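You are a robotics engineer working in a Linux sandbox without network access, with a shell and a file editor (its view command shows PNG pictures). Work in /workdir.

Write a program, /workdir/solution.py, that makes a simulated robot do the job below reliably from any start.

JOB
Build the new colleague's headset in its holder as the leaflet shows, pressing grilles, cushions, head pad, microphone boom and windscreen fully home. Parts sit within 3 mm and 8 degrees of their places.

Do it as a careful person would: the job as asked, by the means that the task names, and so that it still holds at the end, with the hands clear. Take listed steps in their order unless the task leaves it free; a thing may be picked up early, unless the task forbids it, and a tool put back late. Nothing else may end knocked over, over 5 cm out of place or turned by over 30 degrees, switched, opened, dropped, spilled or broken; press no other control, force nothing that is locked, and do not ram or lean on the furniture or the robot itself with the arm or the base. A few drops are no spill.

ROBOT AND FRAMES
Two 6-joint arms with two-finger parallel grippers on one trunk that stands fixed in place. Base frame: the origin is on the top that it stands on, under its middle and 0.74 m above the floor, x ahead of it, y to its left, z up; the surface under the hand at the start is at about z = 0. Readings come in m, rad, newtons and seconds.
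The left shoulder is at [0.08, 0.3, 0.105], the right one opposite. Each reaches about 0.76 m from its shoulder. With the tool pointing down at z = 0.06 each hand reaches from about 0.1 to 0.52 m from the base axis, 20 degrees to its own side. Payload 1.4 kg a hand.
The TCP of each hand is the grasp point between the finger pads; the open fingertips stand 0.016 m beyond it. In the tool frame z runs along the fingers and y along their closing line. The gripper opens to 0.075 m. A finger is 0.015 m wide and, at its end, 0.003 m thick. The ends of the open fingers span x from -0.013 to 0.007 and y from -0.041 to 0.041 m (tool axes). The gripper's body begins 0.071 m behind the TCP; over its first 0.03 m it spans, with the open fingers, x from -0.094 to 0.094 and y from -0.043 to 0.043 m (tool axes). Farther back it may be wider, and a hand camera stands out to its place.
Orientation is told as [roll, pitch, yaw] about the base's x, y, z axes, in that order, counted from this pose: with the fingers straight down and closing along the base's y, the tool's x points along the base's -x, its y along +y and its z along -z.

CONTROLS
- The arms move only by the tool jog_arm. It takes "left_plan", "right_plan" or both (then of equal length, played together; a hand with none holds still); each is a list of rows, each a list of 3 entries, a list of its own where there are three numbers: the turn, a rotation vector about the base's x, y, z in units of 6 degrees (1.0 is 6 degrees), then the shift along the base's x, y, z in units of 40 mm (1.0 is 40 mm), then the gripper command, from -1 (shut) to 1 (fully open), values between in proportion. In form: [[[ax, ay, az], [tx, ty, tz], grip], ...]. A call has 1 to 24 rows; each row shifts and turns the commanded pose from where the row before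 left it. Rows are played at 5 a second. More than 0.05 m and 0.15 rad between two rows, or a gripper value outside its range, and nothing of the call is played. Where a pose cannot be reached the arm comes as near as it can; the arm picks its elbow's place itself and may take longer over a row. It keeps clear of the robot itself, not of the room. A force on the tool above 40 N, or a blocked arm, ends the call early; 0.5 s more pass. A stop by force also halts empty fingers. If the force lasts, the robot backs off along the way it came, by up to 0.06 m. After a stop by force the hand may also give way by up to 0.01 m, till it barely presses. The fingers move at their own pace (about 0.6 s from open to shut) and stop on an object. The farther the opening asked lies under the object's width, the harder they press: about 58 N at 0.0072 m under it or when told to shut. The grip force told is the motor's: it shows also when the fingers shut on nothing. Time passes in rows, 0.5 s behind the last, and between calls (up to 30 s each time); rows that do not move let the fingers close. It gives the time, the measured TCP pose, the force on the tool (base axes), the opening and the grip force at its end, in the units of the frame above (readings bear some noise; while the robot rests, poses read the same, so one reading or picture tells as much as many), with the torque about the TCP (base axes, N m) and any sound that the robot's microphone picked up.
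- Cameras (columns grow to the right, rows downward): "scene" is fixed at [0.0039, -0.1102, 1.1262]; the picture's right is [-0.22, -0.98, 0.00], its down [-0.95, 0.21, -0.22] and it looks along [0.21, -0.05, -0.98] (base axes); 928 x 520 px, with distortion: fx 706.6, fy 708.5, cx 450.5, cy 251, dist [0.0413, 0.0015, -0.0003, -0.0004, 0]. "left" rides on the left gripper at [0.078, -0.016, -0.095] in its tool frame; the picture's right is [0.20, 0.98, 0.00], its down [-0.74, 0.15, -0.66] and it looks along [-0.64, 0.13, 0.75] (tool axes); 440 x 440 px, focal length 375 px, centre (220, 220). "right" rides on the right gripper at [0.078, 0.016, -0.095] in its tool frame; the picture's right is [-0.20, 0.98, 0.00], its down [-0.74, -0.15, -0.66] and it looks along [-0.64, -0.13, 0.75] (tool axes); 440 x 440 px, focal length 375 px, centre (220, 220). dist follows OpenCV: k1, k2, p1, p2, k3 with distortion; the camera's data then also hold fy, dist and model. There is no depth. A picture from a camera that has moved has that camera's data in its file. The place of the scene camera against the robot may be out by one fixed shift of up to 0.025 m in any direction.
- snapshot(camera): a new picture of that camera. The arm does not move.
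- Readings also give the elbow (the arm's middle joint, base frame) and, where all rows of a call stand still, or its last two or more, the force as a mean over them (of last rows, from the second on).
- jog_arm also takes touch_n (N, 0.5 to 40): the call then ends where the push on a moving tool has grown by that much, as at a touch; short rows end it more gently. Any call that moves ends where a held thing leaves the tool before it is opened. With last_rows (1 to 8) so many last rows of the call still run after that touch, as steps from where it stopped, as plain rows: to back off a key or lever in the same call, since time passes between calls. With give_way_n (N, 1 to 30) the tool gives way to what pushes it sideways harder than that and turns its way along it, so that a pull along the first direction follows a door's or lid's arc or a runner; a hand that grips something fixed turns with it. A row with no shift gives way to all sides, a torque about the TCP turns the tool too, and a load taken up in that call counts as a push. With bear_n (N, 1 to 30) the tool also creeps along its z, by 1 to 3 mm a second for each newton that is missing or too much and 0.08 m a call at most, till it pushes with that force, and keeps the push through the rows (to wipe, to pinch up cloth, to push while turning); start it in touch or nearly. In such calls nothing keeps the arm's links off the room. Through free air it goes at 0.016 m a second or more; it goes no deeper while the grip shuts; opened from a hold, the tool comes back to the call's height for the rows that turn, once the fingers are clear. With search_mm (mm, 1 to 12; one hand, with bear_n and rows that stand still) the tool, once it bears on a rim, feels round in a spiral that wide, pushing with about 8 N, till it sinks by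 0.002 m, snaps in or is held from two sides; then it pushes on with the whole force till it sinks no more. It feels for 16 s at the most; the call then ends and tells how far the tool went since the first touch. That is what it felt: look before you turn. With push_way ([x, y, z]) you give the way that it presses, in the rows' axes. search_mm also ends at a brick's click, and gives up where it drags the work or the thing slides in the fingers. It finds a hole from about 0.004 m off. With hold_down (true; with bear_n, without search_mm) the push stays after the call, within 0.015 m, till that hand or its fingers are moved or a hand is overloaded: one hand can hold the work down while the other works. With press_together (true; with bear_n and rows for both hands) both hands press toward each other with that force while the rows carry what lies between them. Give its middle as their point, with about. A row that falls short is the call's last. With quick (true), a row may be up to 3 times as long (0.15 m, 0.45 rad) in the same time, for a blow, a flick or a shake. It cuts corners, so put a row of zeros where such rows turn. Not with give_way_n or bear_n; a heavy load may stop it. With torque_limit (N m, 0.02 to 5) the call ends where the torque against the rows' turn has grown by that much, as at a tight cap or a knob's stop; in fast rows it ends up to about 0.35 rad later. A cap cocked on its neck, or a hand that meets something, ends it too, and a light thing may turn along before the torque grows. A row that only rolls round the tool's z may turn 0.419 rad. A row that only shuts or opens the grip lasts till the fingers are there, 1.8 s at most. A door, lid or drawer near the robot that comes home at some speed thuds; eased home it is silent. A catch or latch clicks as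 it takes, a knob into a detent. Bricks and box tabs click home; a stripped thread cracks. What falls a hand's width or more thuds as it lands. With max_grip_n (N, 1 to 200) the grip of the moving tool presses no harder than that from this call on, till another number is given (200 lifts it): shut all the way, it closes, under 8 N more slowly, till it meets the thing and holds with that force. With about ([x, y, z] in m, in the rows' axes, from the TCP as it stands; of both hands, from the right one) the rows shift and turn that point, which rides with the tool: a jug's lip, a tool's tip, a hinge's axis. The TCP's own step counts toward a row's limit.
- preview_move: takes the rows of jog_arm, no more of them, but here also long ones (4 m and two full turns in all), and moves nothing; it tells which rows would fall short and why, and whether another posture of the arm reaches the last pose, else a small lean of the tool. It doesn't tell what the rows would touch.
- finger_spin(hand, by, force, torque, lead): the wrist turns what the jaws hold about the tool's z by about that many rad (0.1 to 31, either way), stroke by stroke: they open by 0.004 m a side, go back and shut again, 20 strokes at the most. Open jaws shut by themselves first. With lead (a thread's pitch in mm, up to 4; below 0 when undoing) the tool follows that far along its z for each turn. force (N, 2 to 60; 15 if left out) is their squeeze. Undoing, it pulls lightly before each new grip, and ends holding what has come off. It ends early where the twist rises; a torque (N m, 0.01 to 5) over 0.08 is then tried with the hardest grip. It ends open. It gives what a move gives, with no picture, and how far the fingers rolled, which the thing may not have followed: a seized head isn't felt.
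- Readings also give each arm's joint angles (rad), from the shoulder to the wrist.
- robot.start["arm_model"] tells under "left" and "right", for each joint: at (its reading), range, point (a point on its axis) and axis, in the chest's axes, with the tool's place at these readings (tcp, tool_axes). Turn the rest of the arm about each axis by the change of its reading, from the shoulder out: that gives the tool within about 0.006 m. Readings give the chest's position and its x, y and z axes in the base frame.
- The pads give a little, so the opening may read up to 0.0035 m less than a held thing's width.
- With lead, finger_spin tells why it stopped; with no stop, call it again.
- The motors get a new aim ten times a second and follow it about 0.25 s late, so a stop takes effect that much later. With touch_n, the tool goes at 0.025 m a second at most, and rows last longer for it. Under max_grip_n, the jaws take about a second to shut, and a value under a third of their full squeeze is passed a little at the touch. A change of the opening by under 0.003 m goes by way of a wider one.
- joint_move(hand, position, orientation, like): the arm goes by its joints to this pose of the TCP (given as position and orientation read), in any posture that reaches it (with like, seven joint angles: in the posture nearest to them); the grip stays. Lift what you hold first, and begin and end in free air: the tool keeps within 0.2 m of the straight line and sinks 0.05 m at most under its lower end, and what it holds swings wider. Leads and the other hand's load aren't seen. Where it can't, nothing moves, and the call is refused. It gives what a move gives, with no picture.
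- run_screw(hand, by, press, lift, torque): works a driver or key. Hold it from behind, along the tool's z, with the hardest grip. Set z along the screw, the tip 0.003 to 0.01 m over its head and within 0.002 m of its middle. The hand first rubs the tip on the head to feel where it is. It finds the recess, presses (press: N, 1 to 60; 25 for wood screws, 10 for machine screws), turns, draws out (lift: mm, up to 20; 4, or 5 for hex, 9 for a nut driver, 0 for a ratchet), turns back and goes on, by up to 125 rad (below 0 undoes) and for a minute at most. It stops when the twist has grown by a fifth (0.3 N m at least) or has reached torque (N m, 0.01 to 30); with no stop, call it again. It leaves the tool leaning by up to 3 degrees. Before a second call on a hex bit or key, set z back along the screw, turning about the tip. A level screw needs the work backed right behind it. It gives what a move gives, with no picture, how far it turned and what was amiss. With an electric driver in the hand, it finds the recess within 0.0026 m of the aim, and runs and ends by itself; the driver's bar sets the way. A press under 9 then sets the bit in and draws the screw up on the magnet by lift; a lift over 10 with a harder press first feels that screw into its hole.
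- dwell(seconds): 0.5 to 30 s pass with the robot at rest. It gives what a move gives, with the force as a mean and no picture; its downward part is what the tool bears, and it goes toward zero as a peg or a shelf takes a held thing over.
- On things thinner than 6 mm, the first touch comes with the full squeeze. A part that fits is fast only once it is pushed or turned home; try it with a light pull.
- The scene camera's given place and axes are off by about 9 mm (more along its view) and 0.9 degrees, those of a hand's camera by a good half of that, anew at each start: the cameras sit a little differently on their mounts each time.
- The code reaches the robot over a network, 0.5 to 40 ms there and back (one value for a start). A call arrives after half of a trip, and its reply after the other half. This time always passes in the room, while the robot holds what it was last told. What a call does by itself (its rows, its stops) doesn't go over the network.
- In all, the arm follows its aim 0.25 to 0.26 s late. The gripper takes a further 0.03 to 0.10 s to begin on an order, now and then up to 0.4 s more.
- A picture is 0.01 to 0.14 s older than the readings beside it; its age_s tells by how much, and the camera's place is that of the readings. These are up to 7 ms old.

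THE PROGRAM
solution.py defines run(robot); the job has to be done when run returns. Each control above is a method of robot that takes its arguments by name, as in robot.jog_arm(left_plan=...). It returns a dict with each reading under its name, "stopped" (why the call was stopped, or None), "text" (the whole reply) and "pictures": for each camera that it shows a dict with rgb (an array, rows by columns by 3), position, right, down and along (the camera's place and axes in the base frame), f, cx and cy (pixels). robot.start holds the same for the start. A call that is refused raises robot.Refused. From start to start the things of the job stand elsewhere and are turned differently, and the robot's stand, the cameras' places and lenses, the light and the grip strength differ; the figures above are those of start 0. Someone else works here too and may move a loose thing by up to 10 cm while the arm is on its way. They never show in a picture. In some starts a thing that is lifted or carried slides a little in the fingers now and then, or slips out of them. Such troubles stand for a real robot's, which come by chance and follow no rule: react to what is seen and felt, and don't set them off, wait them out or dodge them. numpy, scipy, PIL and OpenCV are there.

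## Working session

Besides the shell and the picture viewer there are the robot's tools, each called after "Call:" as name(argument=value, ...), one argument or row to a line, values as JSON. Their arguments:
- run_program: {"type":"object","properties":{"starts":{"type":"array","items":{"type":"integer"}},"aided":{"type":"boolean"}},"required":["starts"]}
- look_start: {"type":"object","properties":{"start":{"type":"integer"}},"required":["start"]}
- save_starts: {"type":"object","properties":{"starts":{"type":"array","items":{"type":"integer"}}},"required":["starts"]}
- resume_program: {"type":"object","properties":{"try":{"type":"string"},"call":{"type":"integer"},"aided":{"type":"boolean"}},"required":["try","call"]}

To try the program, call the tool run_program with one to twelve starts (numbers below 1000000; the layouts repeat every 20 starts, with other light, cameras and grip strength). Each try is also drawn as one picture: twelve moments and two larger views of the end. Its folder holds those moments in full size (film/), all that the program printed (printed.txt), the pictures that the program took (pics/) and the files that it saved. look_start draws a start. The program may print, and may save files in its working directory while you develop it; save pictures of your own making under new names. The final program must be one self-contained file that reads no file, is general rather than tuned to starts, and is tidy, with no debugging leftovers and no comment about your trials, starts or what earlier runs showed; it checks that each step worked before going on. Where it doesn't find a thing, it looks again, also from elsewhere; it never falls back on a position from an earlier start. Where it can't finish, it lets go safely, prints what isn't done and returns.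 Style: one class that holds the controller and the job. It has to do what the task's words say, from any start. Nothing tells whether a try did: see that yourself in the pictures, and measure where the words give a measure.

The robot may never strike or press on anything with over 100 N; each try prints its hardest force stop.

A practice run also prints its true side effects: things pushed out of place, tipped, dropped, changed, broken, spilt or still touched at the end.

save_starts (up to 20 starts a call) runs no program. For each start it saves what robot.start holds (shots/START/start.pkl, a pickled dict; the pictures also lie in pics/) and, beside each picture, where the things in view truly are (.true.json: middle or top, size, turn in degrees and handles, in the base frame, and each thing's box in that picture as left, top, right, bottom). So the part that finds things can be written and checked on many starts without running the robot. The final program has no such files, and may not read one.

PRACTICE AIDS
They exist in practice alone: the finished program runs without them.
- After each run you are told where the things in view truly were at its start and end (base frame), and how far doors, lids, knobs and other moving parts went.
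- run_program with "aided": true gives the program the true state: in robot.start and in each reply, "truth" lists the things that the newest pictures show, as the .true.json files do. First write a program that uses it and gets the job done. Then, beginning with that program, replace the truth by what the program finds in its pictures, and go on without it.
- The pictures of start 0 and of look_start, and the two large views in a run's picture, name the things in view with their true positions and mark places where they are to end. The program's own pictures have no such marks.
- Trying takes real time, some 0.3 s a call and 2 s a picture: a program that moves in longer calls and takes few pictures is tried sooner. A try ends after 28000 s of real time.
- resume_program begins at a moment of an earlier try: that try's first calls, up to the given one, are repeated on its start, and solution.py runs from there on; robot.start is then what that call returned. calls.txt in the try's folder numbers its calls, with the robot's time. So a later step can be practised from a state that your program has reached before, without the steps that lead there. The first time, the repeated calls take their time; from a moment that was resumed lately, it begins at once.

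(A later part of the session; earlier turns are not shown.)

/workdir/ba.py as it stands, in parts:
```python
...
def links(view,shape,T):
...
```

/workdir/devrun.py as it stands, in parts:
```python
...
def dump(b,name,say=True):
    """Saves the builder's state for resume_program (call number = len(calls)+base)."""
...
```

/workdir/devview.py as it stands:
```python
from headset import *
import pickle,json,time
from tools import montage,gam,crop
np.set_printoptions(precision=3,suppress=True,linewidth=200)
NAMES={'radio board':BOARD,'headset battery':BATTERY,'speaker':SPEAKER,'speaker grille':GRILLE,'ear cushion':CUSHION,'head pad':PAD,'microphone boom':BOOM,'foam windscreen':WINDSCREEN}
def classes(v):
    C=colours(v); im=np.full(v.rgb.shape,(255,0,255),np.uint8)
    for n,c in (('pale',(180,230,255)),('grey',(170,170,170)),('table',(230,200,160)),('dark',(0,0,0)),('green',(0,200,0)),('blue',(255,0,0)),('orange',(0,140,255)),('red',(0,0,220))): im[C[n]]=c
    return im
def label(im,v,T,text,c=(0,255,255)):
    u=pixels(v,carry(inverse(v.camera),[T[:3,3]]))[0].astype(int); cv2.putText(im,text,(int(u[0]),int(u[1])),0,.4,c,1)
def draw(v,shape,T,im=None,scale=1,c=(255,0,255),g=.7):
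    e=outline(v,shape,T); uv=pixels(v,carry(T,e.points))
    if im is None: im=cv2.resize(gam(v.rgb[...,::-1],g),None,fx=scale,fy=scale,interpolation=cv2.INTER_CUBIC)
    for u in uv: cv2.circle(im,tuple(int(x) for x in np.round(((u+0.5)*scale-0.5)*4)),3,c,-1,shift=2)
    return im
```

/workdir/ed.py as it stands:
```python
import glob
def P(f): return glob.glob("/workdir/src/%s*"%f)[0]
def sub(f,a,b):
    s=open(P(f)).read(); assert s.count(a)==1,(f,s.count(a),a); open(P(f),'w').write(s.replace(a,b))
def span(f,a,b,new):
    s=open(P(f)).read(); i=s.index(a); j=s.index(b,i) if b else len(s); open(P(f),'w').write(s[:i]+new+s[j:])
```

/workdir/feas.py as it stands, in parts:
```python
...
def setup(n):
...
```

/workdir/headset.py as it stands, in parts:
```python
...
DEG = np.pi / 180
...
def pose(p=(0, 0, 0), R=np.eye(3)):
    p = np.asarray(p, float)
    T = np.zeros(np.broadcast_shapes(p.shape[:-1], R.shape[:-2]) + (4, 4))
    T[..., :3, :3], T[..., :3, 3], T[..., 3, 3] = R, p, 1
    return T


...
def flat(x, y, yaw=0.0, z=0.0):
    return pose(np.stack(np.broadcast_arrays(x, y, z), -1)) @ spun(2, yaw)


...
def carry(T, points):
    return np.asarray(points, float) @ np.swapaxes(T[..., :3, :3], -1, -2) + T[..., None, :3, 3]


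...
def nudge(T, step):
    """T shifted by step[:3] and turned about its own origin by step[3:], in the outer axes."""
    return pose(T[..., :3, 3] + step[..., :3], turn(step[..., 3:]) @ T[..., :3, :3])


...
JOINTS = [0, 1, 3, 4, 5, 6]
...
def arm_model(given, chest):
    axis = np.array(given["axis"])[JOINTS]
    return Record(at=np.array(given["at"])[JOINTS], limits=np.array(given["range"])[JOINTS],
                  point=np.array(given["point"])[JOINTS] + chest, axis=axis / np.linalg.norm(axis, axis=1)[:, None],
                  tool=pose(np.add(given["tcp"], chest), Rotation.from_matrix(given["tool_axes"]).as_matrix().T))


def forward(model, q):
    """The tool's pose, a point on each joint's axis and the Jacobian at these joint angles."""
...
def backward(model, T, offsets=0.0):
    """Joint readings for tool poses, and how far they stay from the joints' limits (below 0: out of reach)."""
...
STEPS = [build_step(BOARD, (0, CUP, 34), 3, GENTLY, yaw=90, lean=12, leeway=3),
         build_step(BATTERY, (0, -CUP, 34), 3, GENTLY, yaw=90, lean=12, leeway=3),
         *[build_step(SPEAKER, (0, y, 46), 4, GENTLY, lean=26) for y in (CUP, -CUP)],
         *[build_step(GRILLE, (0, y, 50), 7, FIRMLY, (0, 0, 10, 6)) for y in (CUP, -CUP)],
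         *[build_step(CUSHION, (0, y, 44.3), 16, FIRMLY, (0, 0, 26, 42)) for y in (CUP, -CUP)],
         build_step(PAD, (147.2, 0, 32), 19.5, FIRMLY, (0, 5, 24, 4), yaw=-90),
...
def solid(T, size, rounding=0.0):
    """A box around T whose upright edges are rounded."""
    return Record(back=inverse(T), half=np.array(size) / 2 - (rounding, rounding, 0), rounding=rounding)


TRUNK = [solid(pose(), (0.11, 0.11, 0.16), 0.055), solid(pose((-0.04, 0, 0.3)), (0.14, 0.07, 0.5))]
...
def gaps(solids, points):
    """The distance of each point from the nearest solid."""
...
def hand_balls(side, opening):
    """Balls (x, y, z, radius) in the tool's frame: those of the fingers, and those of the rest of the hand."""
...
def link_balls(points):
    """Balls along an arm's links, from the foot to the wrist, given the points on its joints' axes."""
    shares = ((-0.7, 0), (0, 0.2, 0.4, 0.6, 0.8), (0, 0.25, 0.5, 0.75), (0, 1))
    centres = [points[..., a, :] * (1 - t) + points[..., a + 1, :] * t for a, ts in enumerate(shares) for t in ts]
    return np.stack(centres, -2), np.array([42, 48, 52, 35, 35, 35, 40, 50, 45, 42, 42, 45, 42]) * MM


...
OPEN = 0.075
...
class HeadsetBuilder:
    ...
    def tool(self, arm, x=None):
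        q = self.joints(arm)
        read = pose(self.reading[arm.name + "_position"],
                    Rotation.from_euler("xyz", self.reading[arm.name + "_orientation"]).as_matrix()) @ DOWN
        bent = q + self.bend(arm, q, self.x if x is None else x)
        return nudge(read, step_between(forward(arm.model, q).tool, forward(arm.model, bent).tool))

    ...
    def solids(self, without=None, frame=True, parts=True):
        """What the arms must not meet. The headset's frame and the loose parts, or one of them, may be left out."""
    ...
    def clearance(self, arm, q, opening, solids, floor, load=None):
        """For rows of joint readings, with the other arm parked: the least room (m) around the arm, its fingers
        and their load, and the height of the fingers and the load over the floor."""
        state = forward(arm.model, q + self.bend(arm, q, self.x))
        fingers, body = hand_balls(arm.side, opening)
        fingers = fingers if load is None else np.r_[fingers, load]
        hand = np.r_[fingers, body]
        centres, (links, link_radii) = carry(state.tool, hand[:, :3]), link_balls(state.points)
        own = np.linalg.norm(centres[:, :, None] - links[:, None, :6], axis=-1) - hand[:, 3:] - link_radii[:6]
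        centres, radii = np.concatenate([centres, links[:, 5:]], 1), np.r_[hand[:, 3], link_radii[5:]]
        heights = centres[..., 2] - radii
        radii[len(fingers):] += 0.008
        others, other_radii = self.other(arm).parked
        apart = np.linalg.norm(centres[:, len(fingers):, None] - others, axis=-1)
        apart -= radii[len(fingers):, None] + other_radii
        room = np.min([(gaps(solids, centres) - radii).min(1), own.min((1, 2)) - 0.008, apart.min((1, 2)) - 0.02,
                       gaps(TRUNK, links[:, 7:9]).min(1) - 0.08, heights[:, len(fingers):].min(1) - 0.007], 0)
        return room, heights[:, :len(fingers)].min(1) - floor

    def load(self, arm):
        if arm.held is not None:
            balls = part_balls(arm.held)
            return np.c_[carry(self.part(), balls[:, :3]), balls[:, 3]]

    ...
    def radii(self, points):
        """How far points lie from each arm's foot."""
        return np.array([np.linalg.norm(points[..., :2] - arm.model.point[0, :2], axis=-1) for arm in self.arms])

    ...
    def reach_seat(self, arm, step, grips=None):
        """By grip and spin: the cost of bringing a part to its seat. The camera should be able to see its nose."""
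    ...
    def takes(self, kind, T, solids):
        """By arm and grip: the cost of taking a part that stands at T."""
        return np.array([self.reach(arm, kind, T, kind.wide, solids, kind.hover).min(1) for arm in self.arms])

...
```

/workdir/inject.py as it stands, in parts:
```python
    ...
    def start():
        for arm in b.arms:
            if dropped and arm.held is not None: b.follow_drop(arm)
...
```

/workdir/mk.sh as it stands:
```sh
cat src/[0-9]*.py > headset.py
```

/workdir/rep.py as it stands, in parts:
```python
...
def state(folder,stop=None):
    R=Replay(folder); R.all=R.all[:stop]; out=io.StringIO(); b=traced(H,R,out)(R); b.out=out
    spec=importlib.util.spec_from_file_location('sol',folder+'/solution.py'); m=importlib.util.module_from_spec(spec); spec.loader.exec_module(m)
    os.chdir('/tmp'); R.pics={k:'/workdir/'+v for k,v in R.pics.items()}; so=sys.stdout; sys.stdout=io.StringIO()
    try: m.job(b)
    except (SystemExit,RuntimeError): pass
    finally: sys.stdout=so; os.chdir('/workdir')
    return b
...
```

```bash
cd /workdir && cat > selfcol.py <<'E'
import pickle,glob,re,numpy as np
from headset import *
rec=[]
for folder in sorted(glob.glob('runs/04[0-9]_start*')):
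    try: start,calls=pickle.load(open(folder+'/calls.pkl','rb'))
    except Exception: continue
    last=start; models={n:arm_model(start['arm_model'][n],start['chest position']) for n in ('left','right')}
    for i,(name,kw,r) in enumerate(calls):
        if name=='preview_move':
            n=[k for k in kw if k.endswith('_plan')][0][:-5]; m=models[n]
            T=forward(m,np.array(last[n+'_joint angles'])[JOINTS]).tool; Ts=[]
            for a,t,g in kw[n+'_plan']:
                T=nudge(T,np.r_[np.array(t)*0.04,np.array(a)*6*DEG]); Ts.append(T)
            q,_=backward(m,np.array(Ts))
            f=re.findall(r"fall short: row (\d+)",r['text'])
            if f:
                k=int(f[0])-1
                if "robot's body" in r['text']: rec.append((folder,i,n,1,q[k],g,start['arm_model'][n],start['chest position']))
                q=q[:max(k-1,0)]
            rec+=[(folder,i,n,0,x,g,start['arm_model'][n],start['chest position']) for x in q[-3:]]
        elif name=='jog_arm':
            last=r
            for k,v in r.items():
                if 'out of reach' in k and "robot's body" in v:
                    n=k.split()[0]; rec.append((folder,i,n,2,np.array(r[n+'_joint angles'])[JOINTS],0,start['arm_model'][n],start['chest position']))
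pickle.dump(rec,open('/tmp/selfcol.pkl','wb'))
print(len(rec),np.bincount([r[3] for r in rec]))
E
python3 selfcol.py; cat > /tmp/sc2.py <<'E'
import sys; sys.path.insert(0,'/workdir')
import pickle,numpy as np
from headset import *
rec=pickle.load(open('/tmp/selfcol.pkl','rb'))
rows=[]
for folder,i,n,bad,q,g,am,ch in rec:
    m=arm_model(am,ch); side=-1 if n=='left' else 1
    st=forward(m,q); fingers,body=hand_balls(side,(g+1)/2*OPEN); links,lr=link_balls(st.points)
    hand=np.r_[fingers,body]; c=carry(st.tool,hand[:,:3])
    own=np.linalg.norm(c[:,None]-links[None,:6],axis=-1)-hand[:,3:]-lr[:6]
    a,b=np.unravel_index(own.argmin(),own.shape)
    tr=gaps(TRUNK,c)-hand[:,3]; tl=gaps(TRUNK,links)-lr
    rows.append((bad,folder[5:],i,n,own.min(),a-len(fingers),b,tr.min(),tr.argmin()-len(fingers),tl.min(),tl.argmin(),q,st.tool[:3,3]))
pickle.dump(rows,open('/tmp/sc2.pkl','wb'))
seen=set()
for r in rows:
    if r[0]:
        key=(r[1],*np.round(r[11]/0.25))
        if key in seen: continue
        seen.add(key); print(r[0],r[1],r[2],r[3][0],'own %.0f b%d l%d trunk %.0f b%d link %.0f l%d'%(r[4]*1e3,r[5],r[6],r[7]*1e3,r[8],r[9]*1e3,r[10]),r[11].round(1),r[12].round(2))
good=[r for r in rows if not r[0]]
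for k in (4,7,9): print(k,np.percentile([r[k] for r in good],[0,0.1,0.5,1,3])*1e3)
E
python3 /tmp/sc2.py | head -70
```

```text
15757 [15096   633    28]
2 042_start18 304 r own 182 b0 l5 trunk -10 b-35 link 38 l9 [1.4 0.4 1.6 1.4 1.5 1.8] [0.06 0.02 0.06]
1 042_start18 363 r own 242 b6 l5 trunk 63 b6 link 55 l8 [1.3 0.8 1.2 0.7 0.9 0.6] [0.08 0.22 0.07]
1 042_start18 365 r own 239 b6 l5 trunk 64 b6 link 54 l8 [1.3 0.8 1.1 0.8 0.9 0.6] [0.08 0.22 0.09]
1 042_start18 410 r own 274 b6 l5 trunk 76 b6 link 40 l8 [1.4 0.7 1.3 0.7 1.2 0.9] [0.07 0.22 0.07]
1 042_start18 474 r own 273 b9 l5 trunk 66 b6 link 51 l8 [1.3 0.6 1.5 0.4 1.1 0.9] [0.08 0.22 0.07]
2 044_start45 491 r own 51 b0 l2 trunk 35 b5 link 18 l12 [ 1.7 -0.3  2.5  0.9  1.4  1.8] [-0.03 -0.13  0.03]
2 044_start50 146 r own 6 b-4 l2 trunk 177 b6 link 203 l1 [-0.1 -0.3  2.4  1.3  1.5  0.7] [ 0.16 -0.27  0.06]
1 046_start54 522 l own 38 b-39 l2 trunk 65 b2 link 35 l12 [ 1.5 -0.5  2.4  1.1  1.7  1. ] [0.05 0.15 0.07]
1 046_start54 523 l own 35 b-39 l2 trunk 55 b0 link 29 l12 [ 1.6 -0.5  2.4  1.1  1.7  1. ] [0.03 0.16 0.06]
1 046_start54 528 l own 33 b5 l2 trunk 60 b0 link 39 l12 [ 1.7 -0.5  2.4  1.2  1.8  1.1] [0.04 0.16 0.07]
1 046_start54 530 l own 35 b2 l2 trunk 76 b5 link 45 l12 [ 1.8 -0.5  2.4  1.2  1.6 -1.6] [0.07 0.15 0.07]
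1 046_start54 532 l own 36 b2 l2 trunk 69 b-39 link 48 l12 [ 1.9 -0.5  2.4  1.2  1.5 -1.6] [0.05 0.15 0.07]
1 046_start54 534 l own 47 b-39 l2 trunk 65 b2 link 57 l12 [ 1.3 -0.3  2.3  1.2  1.5  0.8] [0.05 0.15 0.07]
1 046_start54 536 l own 44 b-39 l2 trunk 56 b2 link 36 l12 [ 1.4 -0.3  2.3  1.2  1.5  0.8] [0.03 0.16 0.06]
1 046_start54 538 l own 32 b2 l2 trunk 77 b5 link 54 l12 [ 1.9 -0.5  2.4  1.2  1.7 -1.4] [0.07 0.15 0.07]
1 046_start54 542 l own 40 b2 l2 trunk 75 b3 link 38 l12 [ 1.6 -0.5  2.4  1.3  1.4 -1.7] [0.07 0.15 0.07]
1 046_start54 543 l own 36 b2 l2 trunk 73 b5 link 41 l12 [ 1.7 -0.5  2.4  1.3  1.4 -1.8] [0.05 0.15 0.07]
1 046_start54 545 l own 33 b2 l2 trunk 74 b-39 link 48 l12 [ 1.9 -0.5  2.4  1.3  1.4 -1.9] [0.03 0.16 0.07]
1 046_start54 546 l own 36 b4 l2 trunk 75 b1 link 48 l12 [ 2.  -0.5  2.4  1.2  1.8 -1.2] [0.08 0.15 0.08]
1 046_start54 547 l own 18 b2 l2 trunk 80 b-39 link 99 l12 [ 2.4 -0.5  2.5  1.2  1.8 -1.4] [0.03 0.16 0.06]
1 046_start54 548 l own 32 b2 l2 trunk 75 b-43 link 74 l12 [ 2.2 -0.5  2.4  1.2  1.8 -1.3] [0.05 0.15 0.07]
1 046_start54 552 l own 39 b-39 l2 trunk 55 b0 link 27 l12 [ 1.5 -0.4  2.4  1.2  1.6  0.9] [0.03 0.16 0.06]
1 046_start54 554 l own 56 b-39 l2 trunk 65 b4 link 87 l11 [ 1.2 -0.   2.2  1.3  1.3  0.6] [0.05 0.15 0.07]
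1 046_start54 558 l own 34 b5 l2 trunk 72 b0 link 42 l12 [ 1.7 -0.5  2.4  1.2  1.9  1.2] [0.06 0.15 0.07]
1 046_start54 562 l own 31 b2 l2 trunk 78 b-43 link 91 l12 [ 2.4 -0.4  2.5  1.2  1.9 -1.2] [0.04 0.15 0.07]
1 046_start54 563 l own 32 b2 l2 trunk 79 b-43 link 75 l12 [ 2.2 -0.4  2.5  1.2  1.9 -1.1] [0.06 0.15 0.07]
1 046_start54 567 l own 49 b-39 l2 trunk 55 b2 link 51 l12 [ 1.3 -0.1  2.3  1.2  1.4  0.7] [0.03 0.16 0.07]
1 046_start54 571 l own 28 b5 l2 trunk 64 b0 link 55 l12 [ 1.9 -0.5  2.4  1.2  2.   1.4] [0.04 0.16 0.07]
1 046_start54 575 l own 42 b2 l2 trunk 72 b3 link 36 l12 [ 1.6 -0.5  2.4  1.3  1.4 -1.7] [0.08 0.15 0.07]
2 046_start54 631 l own 35 b-39 l2 trunk 50 b0 link 38 l12 [ 1.8 -0.5  2.4  1.2  1.8  1.1] [0.03 0.16 0.08]
2 046_start54 870 r own 34 b6 l2 trunk 98 b3 link 93 l11 [ 1.1 -0.1  2.3  1.3  1.6  0.4] [ 0.1  -0.19  0.06]
2 046_start54 899 r own 27 b6 l3 trunk 111 b3 link 120 l11 [ 1.  -0.1  2.3  1.3  1.5  0.3] [ 0.09 -0.18  0.07]
2 046_start54 930 r own 39 b-33 l2 trunk 71 b9 link 64 l11 [1.3 0.  2.2 1.4 1.7 0.6] [ 0.09 -0.18  0.07]
2 046_start54 963 r own 38 b-33 l2 trunk 49 b9 link 44 l11 [1.4 0.1 2.2 1.4 1.8 0.8] [ 0.09 -0.18  0.07]
2 046_start54 1022 r own 31 b6 l2 trunk 62 b9 link 40 l12 [ 1.4 -0.2  2.3  1.3  1.8  0.7] [ 0.09 -0.18  0.07]
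1 046_start54 1161 r own 42 b6 l2 trunk 42 b9 link 26 l11 [1.4 0.  2.2 1.4 1.8 0.8] [ 0.09 -0.19  0.06]
2 046_start59 274 r own 46 b-8 l2 trunk 73 b3 link 75 l11 [ 1.2 -0.1  2.2  1.3  1.4  0.5] [ 0.06 -0.16  0.07]
2 046_start65 453 r own 56 b0 l2 trunk 32 b3 link 12 l12 [ 1.7 -0.3  2.5  0.9  1.4  1.7] [-0.03 -0.13  0.03]
1 047_start54 460 l own 36 b-39 l2 trunk 56 b0 link 29 l12 [ 1.6 -0.5  2.4  1.1  1.7  1. ] [0.03 0.16 0.06]
1 047_start54 461 l own 35 b-39 l2 trunk 70 b0 link 43 l12 [ 1.5 -0.5  2.4  1.2  1.7  0.8] [0.06 0.16 0.07]
2 047_start54 463 l own 35 b-39 l2 trunk 56 b0 link 29 l12 [ 1.6 -0.5  2.4  1.2  1.7  1. ] [0.03 0.16 0.08]
2 047_start54 467 l own 31 b5 l2 trunk 54 b0 link 26 l12 [ 1.6 -0.4  2.5  1.   1.7  1. ] [0.03 0.16 0.03]
2 047_start54 474 l own 26 b5 l2 trunk 55 b0 link 39 l12 [ 1.8 -0.5  2.5  1.   1.8  1.1] [0.03 0.16 0.04]
2 047_start54 482 l own 17 b0 l2 trunk 69 b-39 link 65 l12 [ 2.  -0.5  2.6  1.1  1.6 -1.7] [0.03 0.16 0.03]
2 047_start54 492 l own 45 b5 l2 trunk 46 b2 link 38 l12 [ 1.4 -0.2  2.5  1.   1.4  0.8] [0.03 0.16 0.02]
2 047_start70 187 r own 6 b-4 l2 trunk 177 b6 link 203 l1 [-0.1 -0.3  2.4  1.2  1.5  0.6] [ 0.16 -0.27  0.05]
1 047_start73 671 r own 237 b6 l5 trunk 65 b6 link 64 l7 [1.3 0.8 1.2 0.8 0.9 0.6] [0.09 0.2  0.06]
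1 047_start73 679 r own 268 b6 l5 trunk 62 b6 link 59 l8 [1.3 0.6 1.5 0.5 1.1 0.9] [0.09 0.2  0.06]
1 047_start73 687 l own 20 b-13 l2 trunk 67 b1 link 62 l11 [ 1.3 -0.1  2.3  1.4  1.3 -1.2] [0.08 0.21 0.07]
1 047_start73 692 l own 28 b-13 l2 trunk 73 b1 link 77 l11 [ 1.2 -0.1  2.3  1.4  1.3 -1.1] [0.1  0.21 0.07]
1 047_start73 695 r own 267 b6 l5 trunk 76 b6 link 49 l8 [1.3 0.7 1.2 0.8 1.2 0.9] [0.09 0.2  0.06]
1 047_start73 703 r own 267 b9 l5 trunk 55 b6 link 67 l8 [1.3 0.6 1.6 0.3 1.  0.9] [0.09 0.2  0.06]
1 047_start73 705 r own 265 b6 l5 trunk 55 b6 link 68 l8 [1.3 0.6 1.6 0.4 1.  0.9] [0.09 0.2  0.08]
1 047_start73 711 r own 263 b9 l5 trunk 47 b6 link 74 l8 [1.2 0.6 1.8 0.  0.9 1. ] [0.09 0.2  0.06]
1 047_start73 719 r own 237 b6 l5 trunk 61 b6 link 75 l8 [1.2 0.7 1.4 0.5 0.7 0.7] [0.09 0.2  0.06]
1 047_start73 720 r own 235 b6 l5 trunk 61 b6 link 75 l8 [1.2 0.7 1.4 0.6 0.7 0.7] [0.09 0.2  0.08]
1 047_start73 727 r own 207 b6 l5 trunk 85 b6 link 72 l7 [1.2 1.  1.  1.  0.6 0.3] [0.09 0.21 0.06]
1 047_start73 735 l own 27 b-30 l2 trunk 92 b0 link 135 l10 [ 1.  -0.   2.2  1.5  1.2 -1.1] [0.1  0.21 0.07]
1 047_start73 736 l own 28 b-26 l2 trunk 81 b0 link 119 l11 [ 1.  -0.   2.3  1.5  1.2 -1.1] [0.09 0.21 0.07]
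1 047_start73 743 l own 24 b-50 l2 trunk 57 b6 link 138 l11 [ 0.9 -0.1  2.3  1.5  1.6  1.5] [0.08 0.21 0.07]
1 047_start73 751 l own 30 b-13 l2 trunk 63 b1 link 55 l11 [ 1.3 -0.2  2.3  1.5  1.4 -1.2] [0.09 0.2  0.07]
1 047_start73 754 l own 21 b-13 l2 trunk 60 b9 link 33 l11 [ 1.4 -0.1  2.3  1.5  1.4 -1.3] [0.08 0.21 0.07]
1 047_start73 759 r own 237 b6 l5 trunk 61 b6 link 81 l8 [1.2 0.7 1.5 0.3 0.6 0.7] [0.09 0.2  0.06]
1 047_start73 775 r own 265 b9 l5 trunk 89 b6 link 46 l8 [1.3 0.6 1.4 0.6 1.3 1.2] [0.09 0.2  0.06]
1 047_start73 783 l own 28 b-65 l2 trunk 91 b9 link 79 l11 [ 1.2 -0.1  2.3  1.5  1.8  1.1] [0.09 0.2  0.08]
1 047_start73 784 l own 34 b-48 l2 trunk 74 b9 link 58 l11 [ 1.3 -0.1  2.3  1.4  1.8  1.1] [0.09 0.2  0.07]
1 047_start73 789 l own 21 b-48 l2 trunk 67 b9 link 45 l11 [ 1.4 -0.1  2.3  1.5  1.8  1.1] [0.08 0.21 0.07]
1 047_start73 807 r own 256 b9 l5 trunk 78 b6 link 45 l9 [1.4 0.5 1.8 0.3 1.3 1.3] [0.09 0.2  0.06]
1 047_start73 815 r own 237 b6 l5 trunk 62 b6 link 71 l8 [1.2 0.7 1.3 0.6 0.8 0.6] [0.09 0.2  0.06]
1 047_start73 831 r own 249 b9 l5 trunk 68 b9 link 32 l9 [1.4 0.4 1.9 0.2 1.5 1.5] [0.09 0.2  0.06]
```

```bash
cd /workdir && cat > /tmp/sc3.py <<'E'
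import sys; sys.path.insert(0,'/workdir')
import pickle,numpy as np
from headset import *
rec=pickle.load(open('/tmp/selfcol.pkl','rb'))
# also add all postures that were really reached
import glob
Q=[];Y=[];S=[];G=[];MOD=[]
for folder,i,n,bad,q,g,am,ch in rec: Q.append(q);Y.append(bad>0);S.append(n);G.append(g)
am={n:[r[6] for r in rec if r[2]==n][0] for n in ('left','right')}; ch=rec[0][7]
Q=np.array(Q);Y=np.array(Y);S=np.array(S);G=np.array(G)
P=np.zeros((len(Q),6,3));T=np.zeros((len(Q),4,4))
for n in am:
    m=arm_model(am[n],ch); st=forward(m,Q[S==n]); P[S==n]=st.points; T[S==n]=st.tool
print(m.point)
base=np.array([[0.06,0.3,0],[0.06,-0.3,0]])
near=np.linalg.norm(T[:,None,:2,3]-base[:,:2],axis=-1).min(1)<0.2
own=np.linalg.norm(T[:,:2,3]-P[:,0,:2],axis=-1)<0.2
sel=own; print(sel.sum(),Y[sel].sum())
Q,Y,P,T,G=Q[sel],Y[sel],P[sel],T[sel],G[sel]
from itertools import product
res=[]
for hx,hz in product(np.arange(-0.1,0.101,0.02),np.arange(-0.2,0.021,0.02)):
    p=carry(T,[(hx,0,hz)])[:,0]
    for name,c in [('up%.1f'%t,P[:,1]*(1-t)+P[:,2]*t) for t in np.arange(0,1.01,0.1)]+[('b%.2f,%.2f'%(z,y),P[:,0]*(1,1,0)+(0,0,z)-np.outer(np.sign(P[:,0,1]),(0,y,0))) for z in (0,0.03,0.06,0.1) for y in (0,0.03,0.06,0.09,0.3)]:
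        d=np.linalg.norm(p-c,axis=1); o=d.argsort(); y=Y[o]
        err=np.cumsum(~y)+(y.sum()-np.cumsum(y)); k=err.argmin(); res.append((err[k],round(hx,2),round(hz,2),name,round(d[o[k]],3)))
for r in sorted(res)[:12]: print(r)
pickle.dump((Q,Y,P,T,G),open('/tmp/sc3.pkl','wb'))
import cv2,os
im=np.full((700,1400,3),255,np.uint8)
for q,y,p,t in sorted(zip(Q,Y,P,T),key=lambda a:a[1]):
    d=t[:3,3]-p[0]; x,yy=d[0],d[1]*np.sign(p[0,1])
    if t[2,3]<0.13: cv2.circle(im,(int(350+x*1600),int(350-yy*1600)),2,(0,0,255) if y else (0,160,0),-1)
    cv2.circle(im,(int(750+np.hypot(x,yy)*3000),int(690-t[2,3]*3000)),2,(0,0,255) if y else (0,160,0),-1)
if os.path.exists('v/a.png'): os.remove('v/a.png')
cv2.imwrite('v/a.png',im)
E
python3 /tmp/sc3.py
```

```text
[[ 0.06   -0.3     0.0642]
 [ 0.08   -0.2998  0.1051]
 [ 0.1962 -0.2991  0.3422]
 [ 0.4478 -0.2975  0.3599]
 [ 0.4855 -0.2973  0.285 ]
 [ 0.4451 -0.2974  0.2507]]
2696 356
(np.int64(144), np.float64(-0.02), np.float64(-0.06), 'b0.03,0.09', np.float64(0.121))
(np.int64(145), np.float64(-0.02), np.float64(-0.06), 'b0.06,0.09', np.float64(0.097))
(np.int64(146), np.float64(-0.02), np.float64(-0.06), 'b0.10,0.06', np.float64(0.094))
(np.int64(151), np.float64(-0.02), np.float64(-0.04), 'b0.03,0.09', np.float64(0.104))
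(np.int64(153), np.float64(0.0), np.float64(-0.0), 'b0.00,0.09', np.float64(0.094))
(np.int64(154), np.float64(-0.02), np.float64(-0.08), 'b0.06,0.09', np.float64(0.112))
(np.int64(154), np.float64(-0.02), np.float64(-0.06), 'b0.00,0.09', np.float64(0.147))
(np.int64(155), np.float64(-0.02), np.float64(-0.08), 'b0.03,0.09', np.float64(0.138))
(np.int64(155), np.float64(0.0), np.float64(-0.02), 'b0.03,0.09', np.float64(0.087))
(np.int64(156), np.float64(-0.02), np.float64(-0.08), 'b0.10,0.06', np.float64(0.105))
(np.int64(156), np.float64(-0.02), np.float64(-0.04), 'b0.00,0.09', np.float64(0.13))
(np.int64(157), np.float64(-0.02), np.float64(-0.06), 'b0.10,0.09', np.float64(0.071))
```

View /workdir/v/a.png

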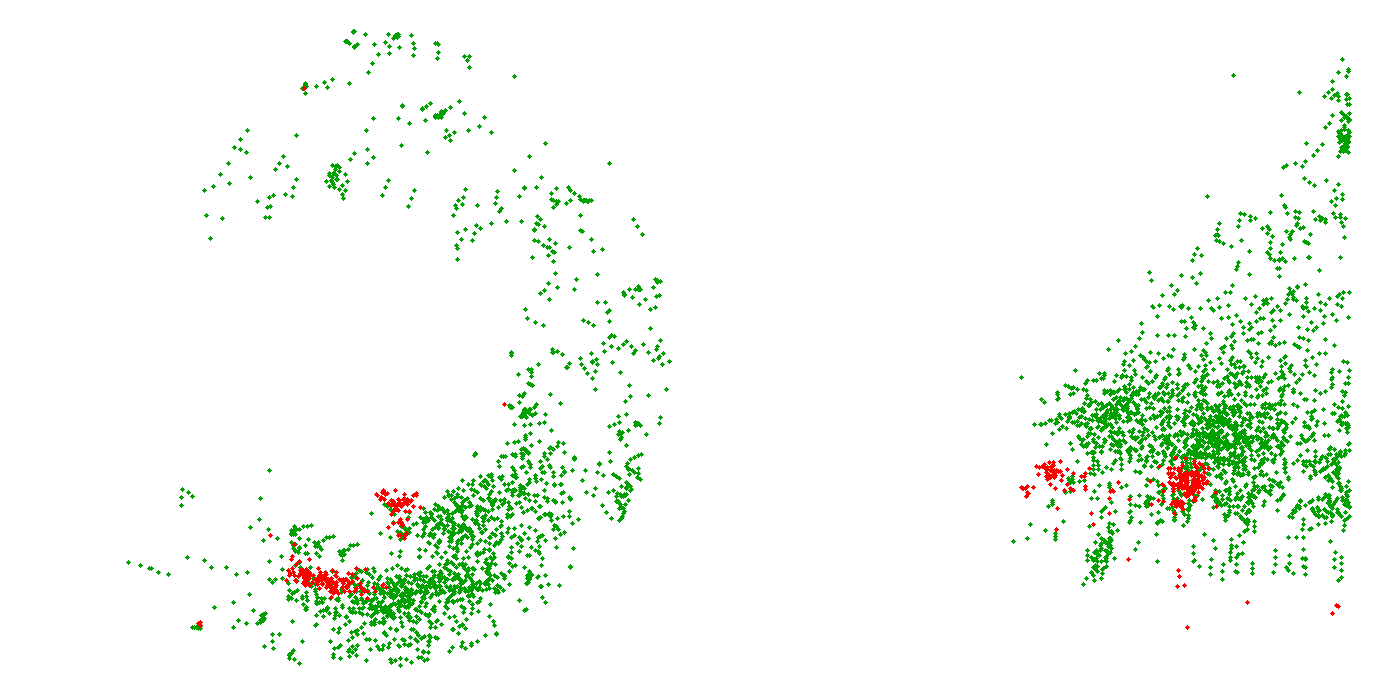

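```bash
cd /workdir && cat > /tmp/sc4.py <<'E'
import sys; sys.path.insert(0,'/workdir')
import pickle,numpy as np
from headset import *
from itertools import product
rec=pickle.load(open('/tmp/selfcol.pkl','rb'))
am={n:arm_model([r[6] for r in rec if r[2]==n][0],rec[0][7]) for n in ('left','right')}
C=[];Y=[];R=[];names=[]
for folder,i,n,bad,q,g,_,_ in rec:
    t=forward(am[n],q).tool
    d=np.hypot(t[0,3]-0.06,abs(t[1,3])-0.3)
    if d>0.22 or t[2,3]>0.15 or bad==2: continue
    f,b=hand_balls(-1 if n=='left' else 1,(g+1)/2*OPEN); h=np.r_[f,b]; c=carry(t,h[:,:3]); c[:,0]-=0.06; c[:,1]=abs(c[:,1])-0.3
    C.append(c);Y.append(bad>0);R=h[:,3]; names.append((folder,i,n))
C=np.array(C);Y=np.array(Y); print(len(Y),Y.sum())
res=[]
for a,b,h in product((0,0.02,0.04),(0.04,0.06,0.08,0.1,0.12),(0,0.02,0.035,0.05,0.065,0.08)):
    d=(gaps([solid(pose(),(2*a,2*b,2*h))],C)-R).min(1); o=d.argsort(); y=Y[o]
    err=np.cumsum(~y)+(y.sum()-np.cumsum(y)); k=err.argmin(); res.append((int(err[k]),a,b,h,round(float(d[o[k]]),3),np.percentile(d[Y],[5,50,95,99]).round(3),np.percentile(d[~Y],[0,1,5]).round(3)))
for r in sorted(res,key=lambda r:r[0])[:12]: print(r)
E
python3 /tmp/sc4.py
```

```text
3835 633
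(133, 0, 0.1, 0.035, 0.039, array([0.021, 0.031, 0.039, 0.042]), array([0.023, 0.029, 0.041]))
(137, 0, 0.1, 0.02, 0.052, array([0.032, 0.04 , 0.051, 0.053]), array([0.03 , 0.035, 0.053]))
(160, 0.02, 0.12, 0.05, 0.016, array([-0.002,  0.004,  0.016,  0.019]), array([-0.005,  0.006,  0.018]))
(165, 0.02, 0.12, 0.065, 0.005, array([-0.01 ,  0.   ,  0.008,  0.011]), array([-0.008,  0.001,  0.007]))
(172, 0, 0.1, 0, 0.069, array([0.049, 0.057, 0.069, 0.072]), array([0.039, 0.05 , 0.07 ]))
(174, 0, 0.08, 0, 0.073, array([0.05 , 0.064, 0.075, 0.078]), array([0.046, 0.058, 0.075]))
(178, 0.02, 0.1, 0.02, 0.047, array([0.024, 0.034, 0.047, 0.049]), array([0.012, 0.025, 0.047]))
(179, 0.02, 0.1, 0.035, 0.033, array([0.01 , 0.023, 0.036, 0.038]), array([0.008, 0.015, 0.035]))
(195, 0.02, 0.12, 0.035, 0.026, array([0.01 , 0.018, 0.031, 0.034]), array([0.005, 0.01 , 0.03 ]))
(203, 0, 0.12, 0.05, 0.025, array([0.008, 0.018, 0.028, 0.032]), array([0.004, 0.019, 0.026]))
(211, 0, 0.1, 0.05, 0.03, array([0.012, 0.024, 0.033, 0.035]), array([0.01 , 0.025, 0.031]))
(213, 0, 0.12, 0.035, 0.031, array([0.018, 0.025, 0.038, 0.04 ]), array([0.013, 0.026, 0.036]))
```

```bash
cd /workdir && cat > /tmp/sc5.py <<'E'
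import sys; sys.path.insert(0,'/workdir')
import pickle,numpy as np
from headset import *
from scipy.optimize import minimize
rec=pickle.load(open('/tmp/selfcol.pkl','rb'))
am={n:arm_model([r[6] for r in rec if r[2]==n][0],rec[0][7]) for n in ('left','right')}
T=[];Y=[];G=[];B=[]
for folder,i,n,bad,q,g,_,_ in rec:
    t=forward(am[n],q).tool
    d=np.hypot(t[0,3]-0.06,abs(t[1,3])-0.3)
    if d>0.22 or t[2,3]>0.15: continue
    T.append(t);Y.append(bad>0);G.append((g+1)/2*OPEN);B.append(bad)
T=np.array(T);Y=np.array(Y);G=np.array(G);B=np.array(B)
def dist(p,sel=slice(None)):
    L,zc,hx,z0,z1,sp=p[:6]
    pts=np.array([(hx,s,z) for z in np.linspace(z0,z1,8) for s in (-1,1)])[None]*np.ones((len(T),1,1))
    pts[...,1]*=(sp*G/2)[:,None]
    c=np.einsum('nij,nkj->nki',T[:,:3,:3],pts)+T[:,None,:3,3]
    x=c[...,0]-0.06; y=np.maximum(abs(abs(c[...,1])-0.3)-L,0); z=c[...,2]-zc
    return np.sqrt(x*x+y*y+z*z).min(1)
def loss(p):
    m=(p[6]-dist(p))/0.002; k=B<2
    return np.logaddexp(0,-m*np.where(Y,1,-1))[k].clip(0,6).sum()
for p0 in ([0.1,0.02,-0.01,0.01,-0.07,1,0.055],[0.1,0.03,-0.02,-0.02,-0.09,0,0.08],[0.08,0.0,0,0.0,-0.05,0.5,0.08]):
    r=minimize(loss,p0,method='Powell',options=dict(maxfev=3000)); d=dist(r.x)
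    print(r.fun,r.x.round(3),'wrong',((d<r.x[6])!=Y)[B<2].sum(),np.percentile(d[B==1],[5,50,95,99]).round(3),np.percentile(d[~Y],[0,1,5]).round(3),np.sort(d[B==2]).round(3))
E
timeout 500 python3 /tmp/sc5.py
```

```text
349.17093010250585 [ 0.094  0.045  0.     0.01  -4.257  1.432  0.038] wrong 144 [0.022 0.031 0.039 0.043] [0.021 0.036 0.041] [0.03  0.03  0.033 0.034 0.034 0.034 0.036 0.037 0.039 0.039 0.04  0.04
 0.041 0.041 0.042 0.042 0.044 0.044 0.055 0.055 0.06  0.077 0.077 0.11
 0.112 0.113]
360.9991273820924 [ 9.9000e-02  4.0000e-02  1.0000e-03  1.7000e-02 -2.0255e+01  1.3060e+00
  3.6000e-02] wrong 149 [0.02  0.028 0.037 0.042] [0.019 0.033 0.038] [0.029 0.029 0.03  0.03  0.031 0.032 0.033 0.033 0.033 0.034 0.034 0.034
 0.035 0.036 0.036 0.037 0.038 0.044 0.056 0.056 0.06  0.076 0.076 0.111
 0.114 0.114]
349.237012045397 [0.094 0.046 0.    0.009 5.143 1.444 0.038] wrong 144 [0.022 0.031 0.04  0.043] [0.021 0.036 0.041] [0.03  0.03  0.033 0.034 0.034 0.034 0.036 0.037 0.039 0.04  0.04  0.04
 0.041 0.041 0.042 0.043 0.044 0.045 0.055 0.055 0.06  0.077 0.077 0.11
 0.112 0.113]
```

```bash
cd /workdir && python3 - <<'E'
from ed import *
sub('4','''        fingers, body = hand_balls(arm.side, opening)
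        fingers = fingers if load is None else np.r_[fingers, load]
''','''        fingers, body = hand_balls(arm.side, opening)
        feet = [solid(flat(*a.model.point[0, :2]), (0, 0.2, 0.07)) for a in self.arms]
        barred = gaps(feet, carry(state.tool, fingers[:, :3])) - fingers[:, 3] - 0.032  # the robot keeps off its feet
        fingers = fingers if load is None else np.r_[fingers, load]
''')
sub('4','''                       gaps(TRUNK, links[:, 7:9]).min(1) - 0.08, heights[:, len(fingers):].min(1) - 0.007], 0)
''','''                       gaps(TRUNK, links[:, 7:9]).min(1) - 0.08, heights[:, len(fingers):].min(1) - 0.007,
                       barred.min(1)], 0)
''')
E
sh mk.sh; cat feas.py | head -60
```

```text
from devview import *
import glob
def setup(n):
    st=pickle.load(open(f'shots/{n}/start.pkl','rb')); b=HeadsetBuilder(Record(start=st))
    tr={}; L=None
    for c in ('scene','left','right'):
        j=json.load(open(f'shots/{n}/pics/000_{c}.true.json')); j=j if isinstance(j,list) else j.get('things',j)
        for t in j: tr[(t['name'],tuple(t['centre']))]=t
    for t in tr.values():
        x,y,z=t['centre']; yaw=t['yaw']*DEG
        if t['name']=='headset frame': b.holder_anchor=flat(x,y,yaw+np.pi/2)@pose((-.055,0,0))
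        elif t['name']=='leaflet': L=flat(x,y,yaw+np.pi/2)@pose((-.085,0,0))
        elif t['name'] in NAMES:
            k=NAMES[t['name']]; b.loose.append(Record(kind=k,pose=flat(x,y,yaw+np.pi/2*k.lying,k.rest),score=1,sure=True))
    if b.holder_anchor is None or L is None: print('skip',n,[k[0] for k in tr]); return
    b.leaflet=inverse(b.holder_anchor)@L
    return b
if __name__=='__main__':
  for n in range(11,20):
    b=setup(n)
    if b is None: continue
    line_=[]; loose=b.loose
    for i,s in enumerate(STEPS):
        b.mounted=STEPS[:i]; b.loose=[p for p in loose if p.kind in b.wanted()]
        on=np.array([b.reach_seat(a,s).min(1) for a in b.arms])
        pl=[b.plan(p,on) for p in loose if p.kind is s.kind]
        tk=[b.plan(p,np.zeros_like(on)).cost for p in loose if p.kind is s.kind]
        for p,t in zip([p for p in loose if p.kind is s.kind],tk):
            if i not in (3,5,7) and not np.isfinite(t): print('     ',n,s.kind.name,p.pose[:2,3],'r %.2f'%min(np.linalg.norm(p.pose[:2,3]-a.model.point[0,:2]) for a in b.arms),'yaw %.0f'%(heading(p.pose)/DEG),'gap %.3f'%(gaps(b.solids(p),p.pose[None,:3,3])[0]),'inH',(inverse(b.holder())@p.pose)[:2,3])
        if i in (3,5,7): line_.append('%.1f'%on.min()); continue
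        line_.append('%s %s%.1f:'%(s.kind.name.split()[-1][:3],'LR'[on.min(1).argmin()],on.min())+','.join('%.1f'%p.cost if np.isfinite(p.cost) else 'f' if np.isfinite(t) else 'D' for p,t in zip(pl,tk)))
    if n>10: print(n,'%3.0f'%(heading(b.holder())/DEG),' '.join(line_))
```

```bash
cd /workdir && cat > /tmp/f2.py <<'E'
import sys; sys.path.insert(0,'/workdir')
import importlib.util
spec=importlib.util.spec_from_file_location('headset','/workdir/'+sys.argv[1]); H=importlib.util.module_from_spec(spec); sys.modules['headset']=H; spec.loader.exec_module(H)
from feas import *
for n in range(20):
    b=setup(n)
    if b is None: continue
    out=[]
    for p in b.loose:
        if b.radii(p.pose[:3,3]).min()<0.21:
            c=b.takes(p.kind,p.pose,b.solids(p)); out.append('%s(%.2f,%.2f) %.2f/%d'%(p.kind.name.split()[-1][:4],*p.pose[:2,3],c.min(),np.isfinite(c).sum()))
    on=[min(b.reach_seat(a,s).min() for a in b.arms) for s in STEPS[-2:]]
    print(n,' '.join(out),'| seats %.2f %.2f'%tuple(on))
E
python3 /tmp/f2.py headset048.py > /tmp/a.txt & python3 /tmp/f2.py headset.py > /tmp/b.txt; wait; diff /tmp/a.txt /tmp/b.txt | cut -c1-220; grep -c skip /tmp/a.txt
```

```text
1c1
< 0 cush(0.14,0.20) 0.08/8 cush(0.14,-0.11) 0.07/15 pad(0.17,-0.24) 0.08/5 | seats 0.72 1.20
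---
> 0 cush(0.14,0.20) 0.08/7 cush(0.14,-0.11) 0.07/15 pad(0.17,-0.24) 0.08/5 | seats 0.72 1.20
11c11
< 10 batt(0.18,-0.41) 0.08/8 spea(0.16,-0.27) 1.82/1 gril(0.14,0.21) 0.23/4 gril(0.14,-0.16) 0.10/12 pad(0.08,-0.47) 0.24/3 | seats 0.53 0.69
---
> 10 batt(0.18,-0.41) 0.08/8 spea(0.16,-0.27) 1.82/1 gril(0.14,0.21) 0.23/4 gril(0.14,-0.16) 0.13/12 pad(0.08,-0.47) 0.24/3 | seats 0.53 0.69
13c13
< 12 boar(0.14,-0.11) 0.07/10 batt(0.25,-0.34) 0.11/8 cush(0.24,0.25) 0.06/8 gril(0.07,-0.50) 0.09/8 pad(0.20,-0.40) 0.07/5 | seats 0.77 0.44
---
> 12 boar(0.14,-0.11) 0.07/10 batt(0.25,-0.34) 0.11/8 cush(0.24,0.25) 0.06/8 gril(0.07,-0.50) 0.09/8 pad(0.20,-0.40) 0.07/5 | seats 0.77 0.75
15c15
< 14 batt(0.18,-0.15) 0.12/12 gril(0.23,0.21) 0.06/12 cush(0.16,0.13) 0.07/16 pad(0.13,-0.12) 0.08/10 boom(0.06,0.13) 0.11/13 | seats 1.09 2.65
---
> 14 batt(0.18,-0.15) 0.12/12 gril(0.23,0.21) 0.06/12 cush(0.16,0.13) 0.07/16 pad(0.13,-0.12) 0.08/10 boom(0.06,0.13) 1.38/2 | seats 1.09 inf
5
```

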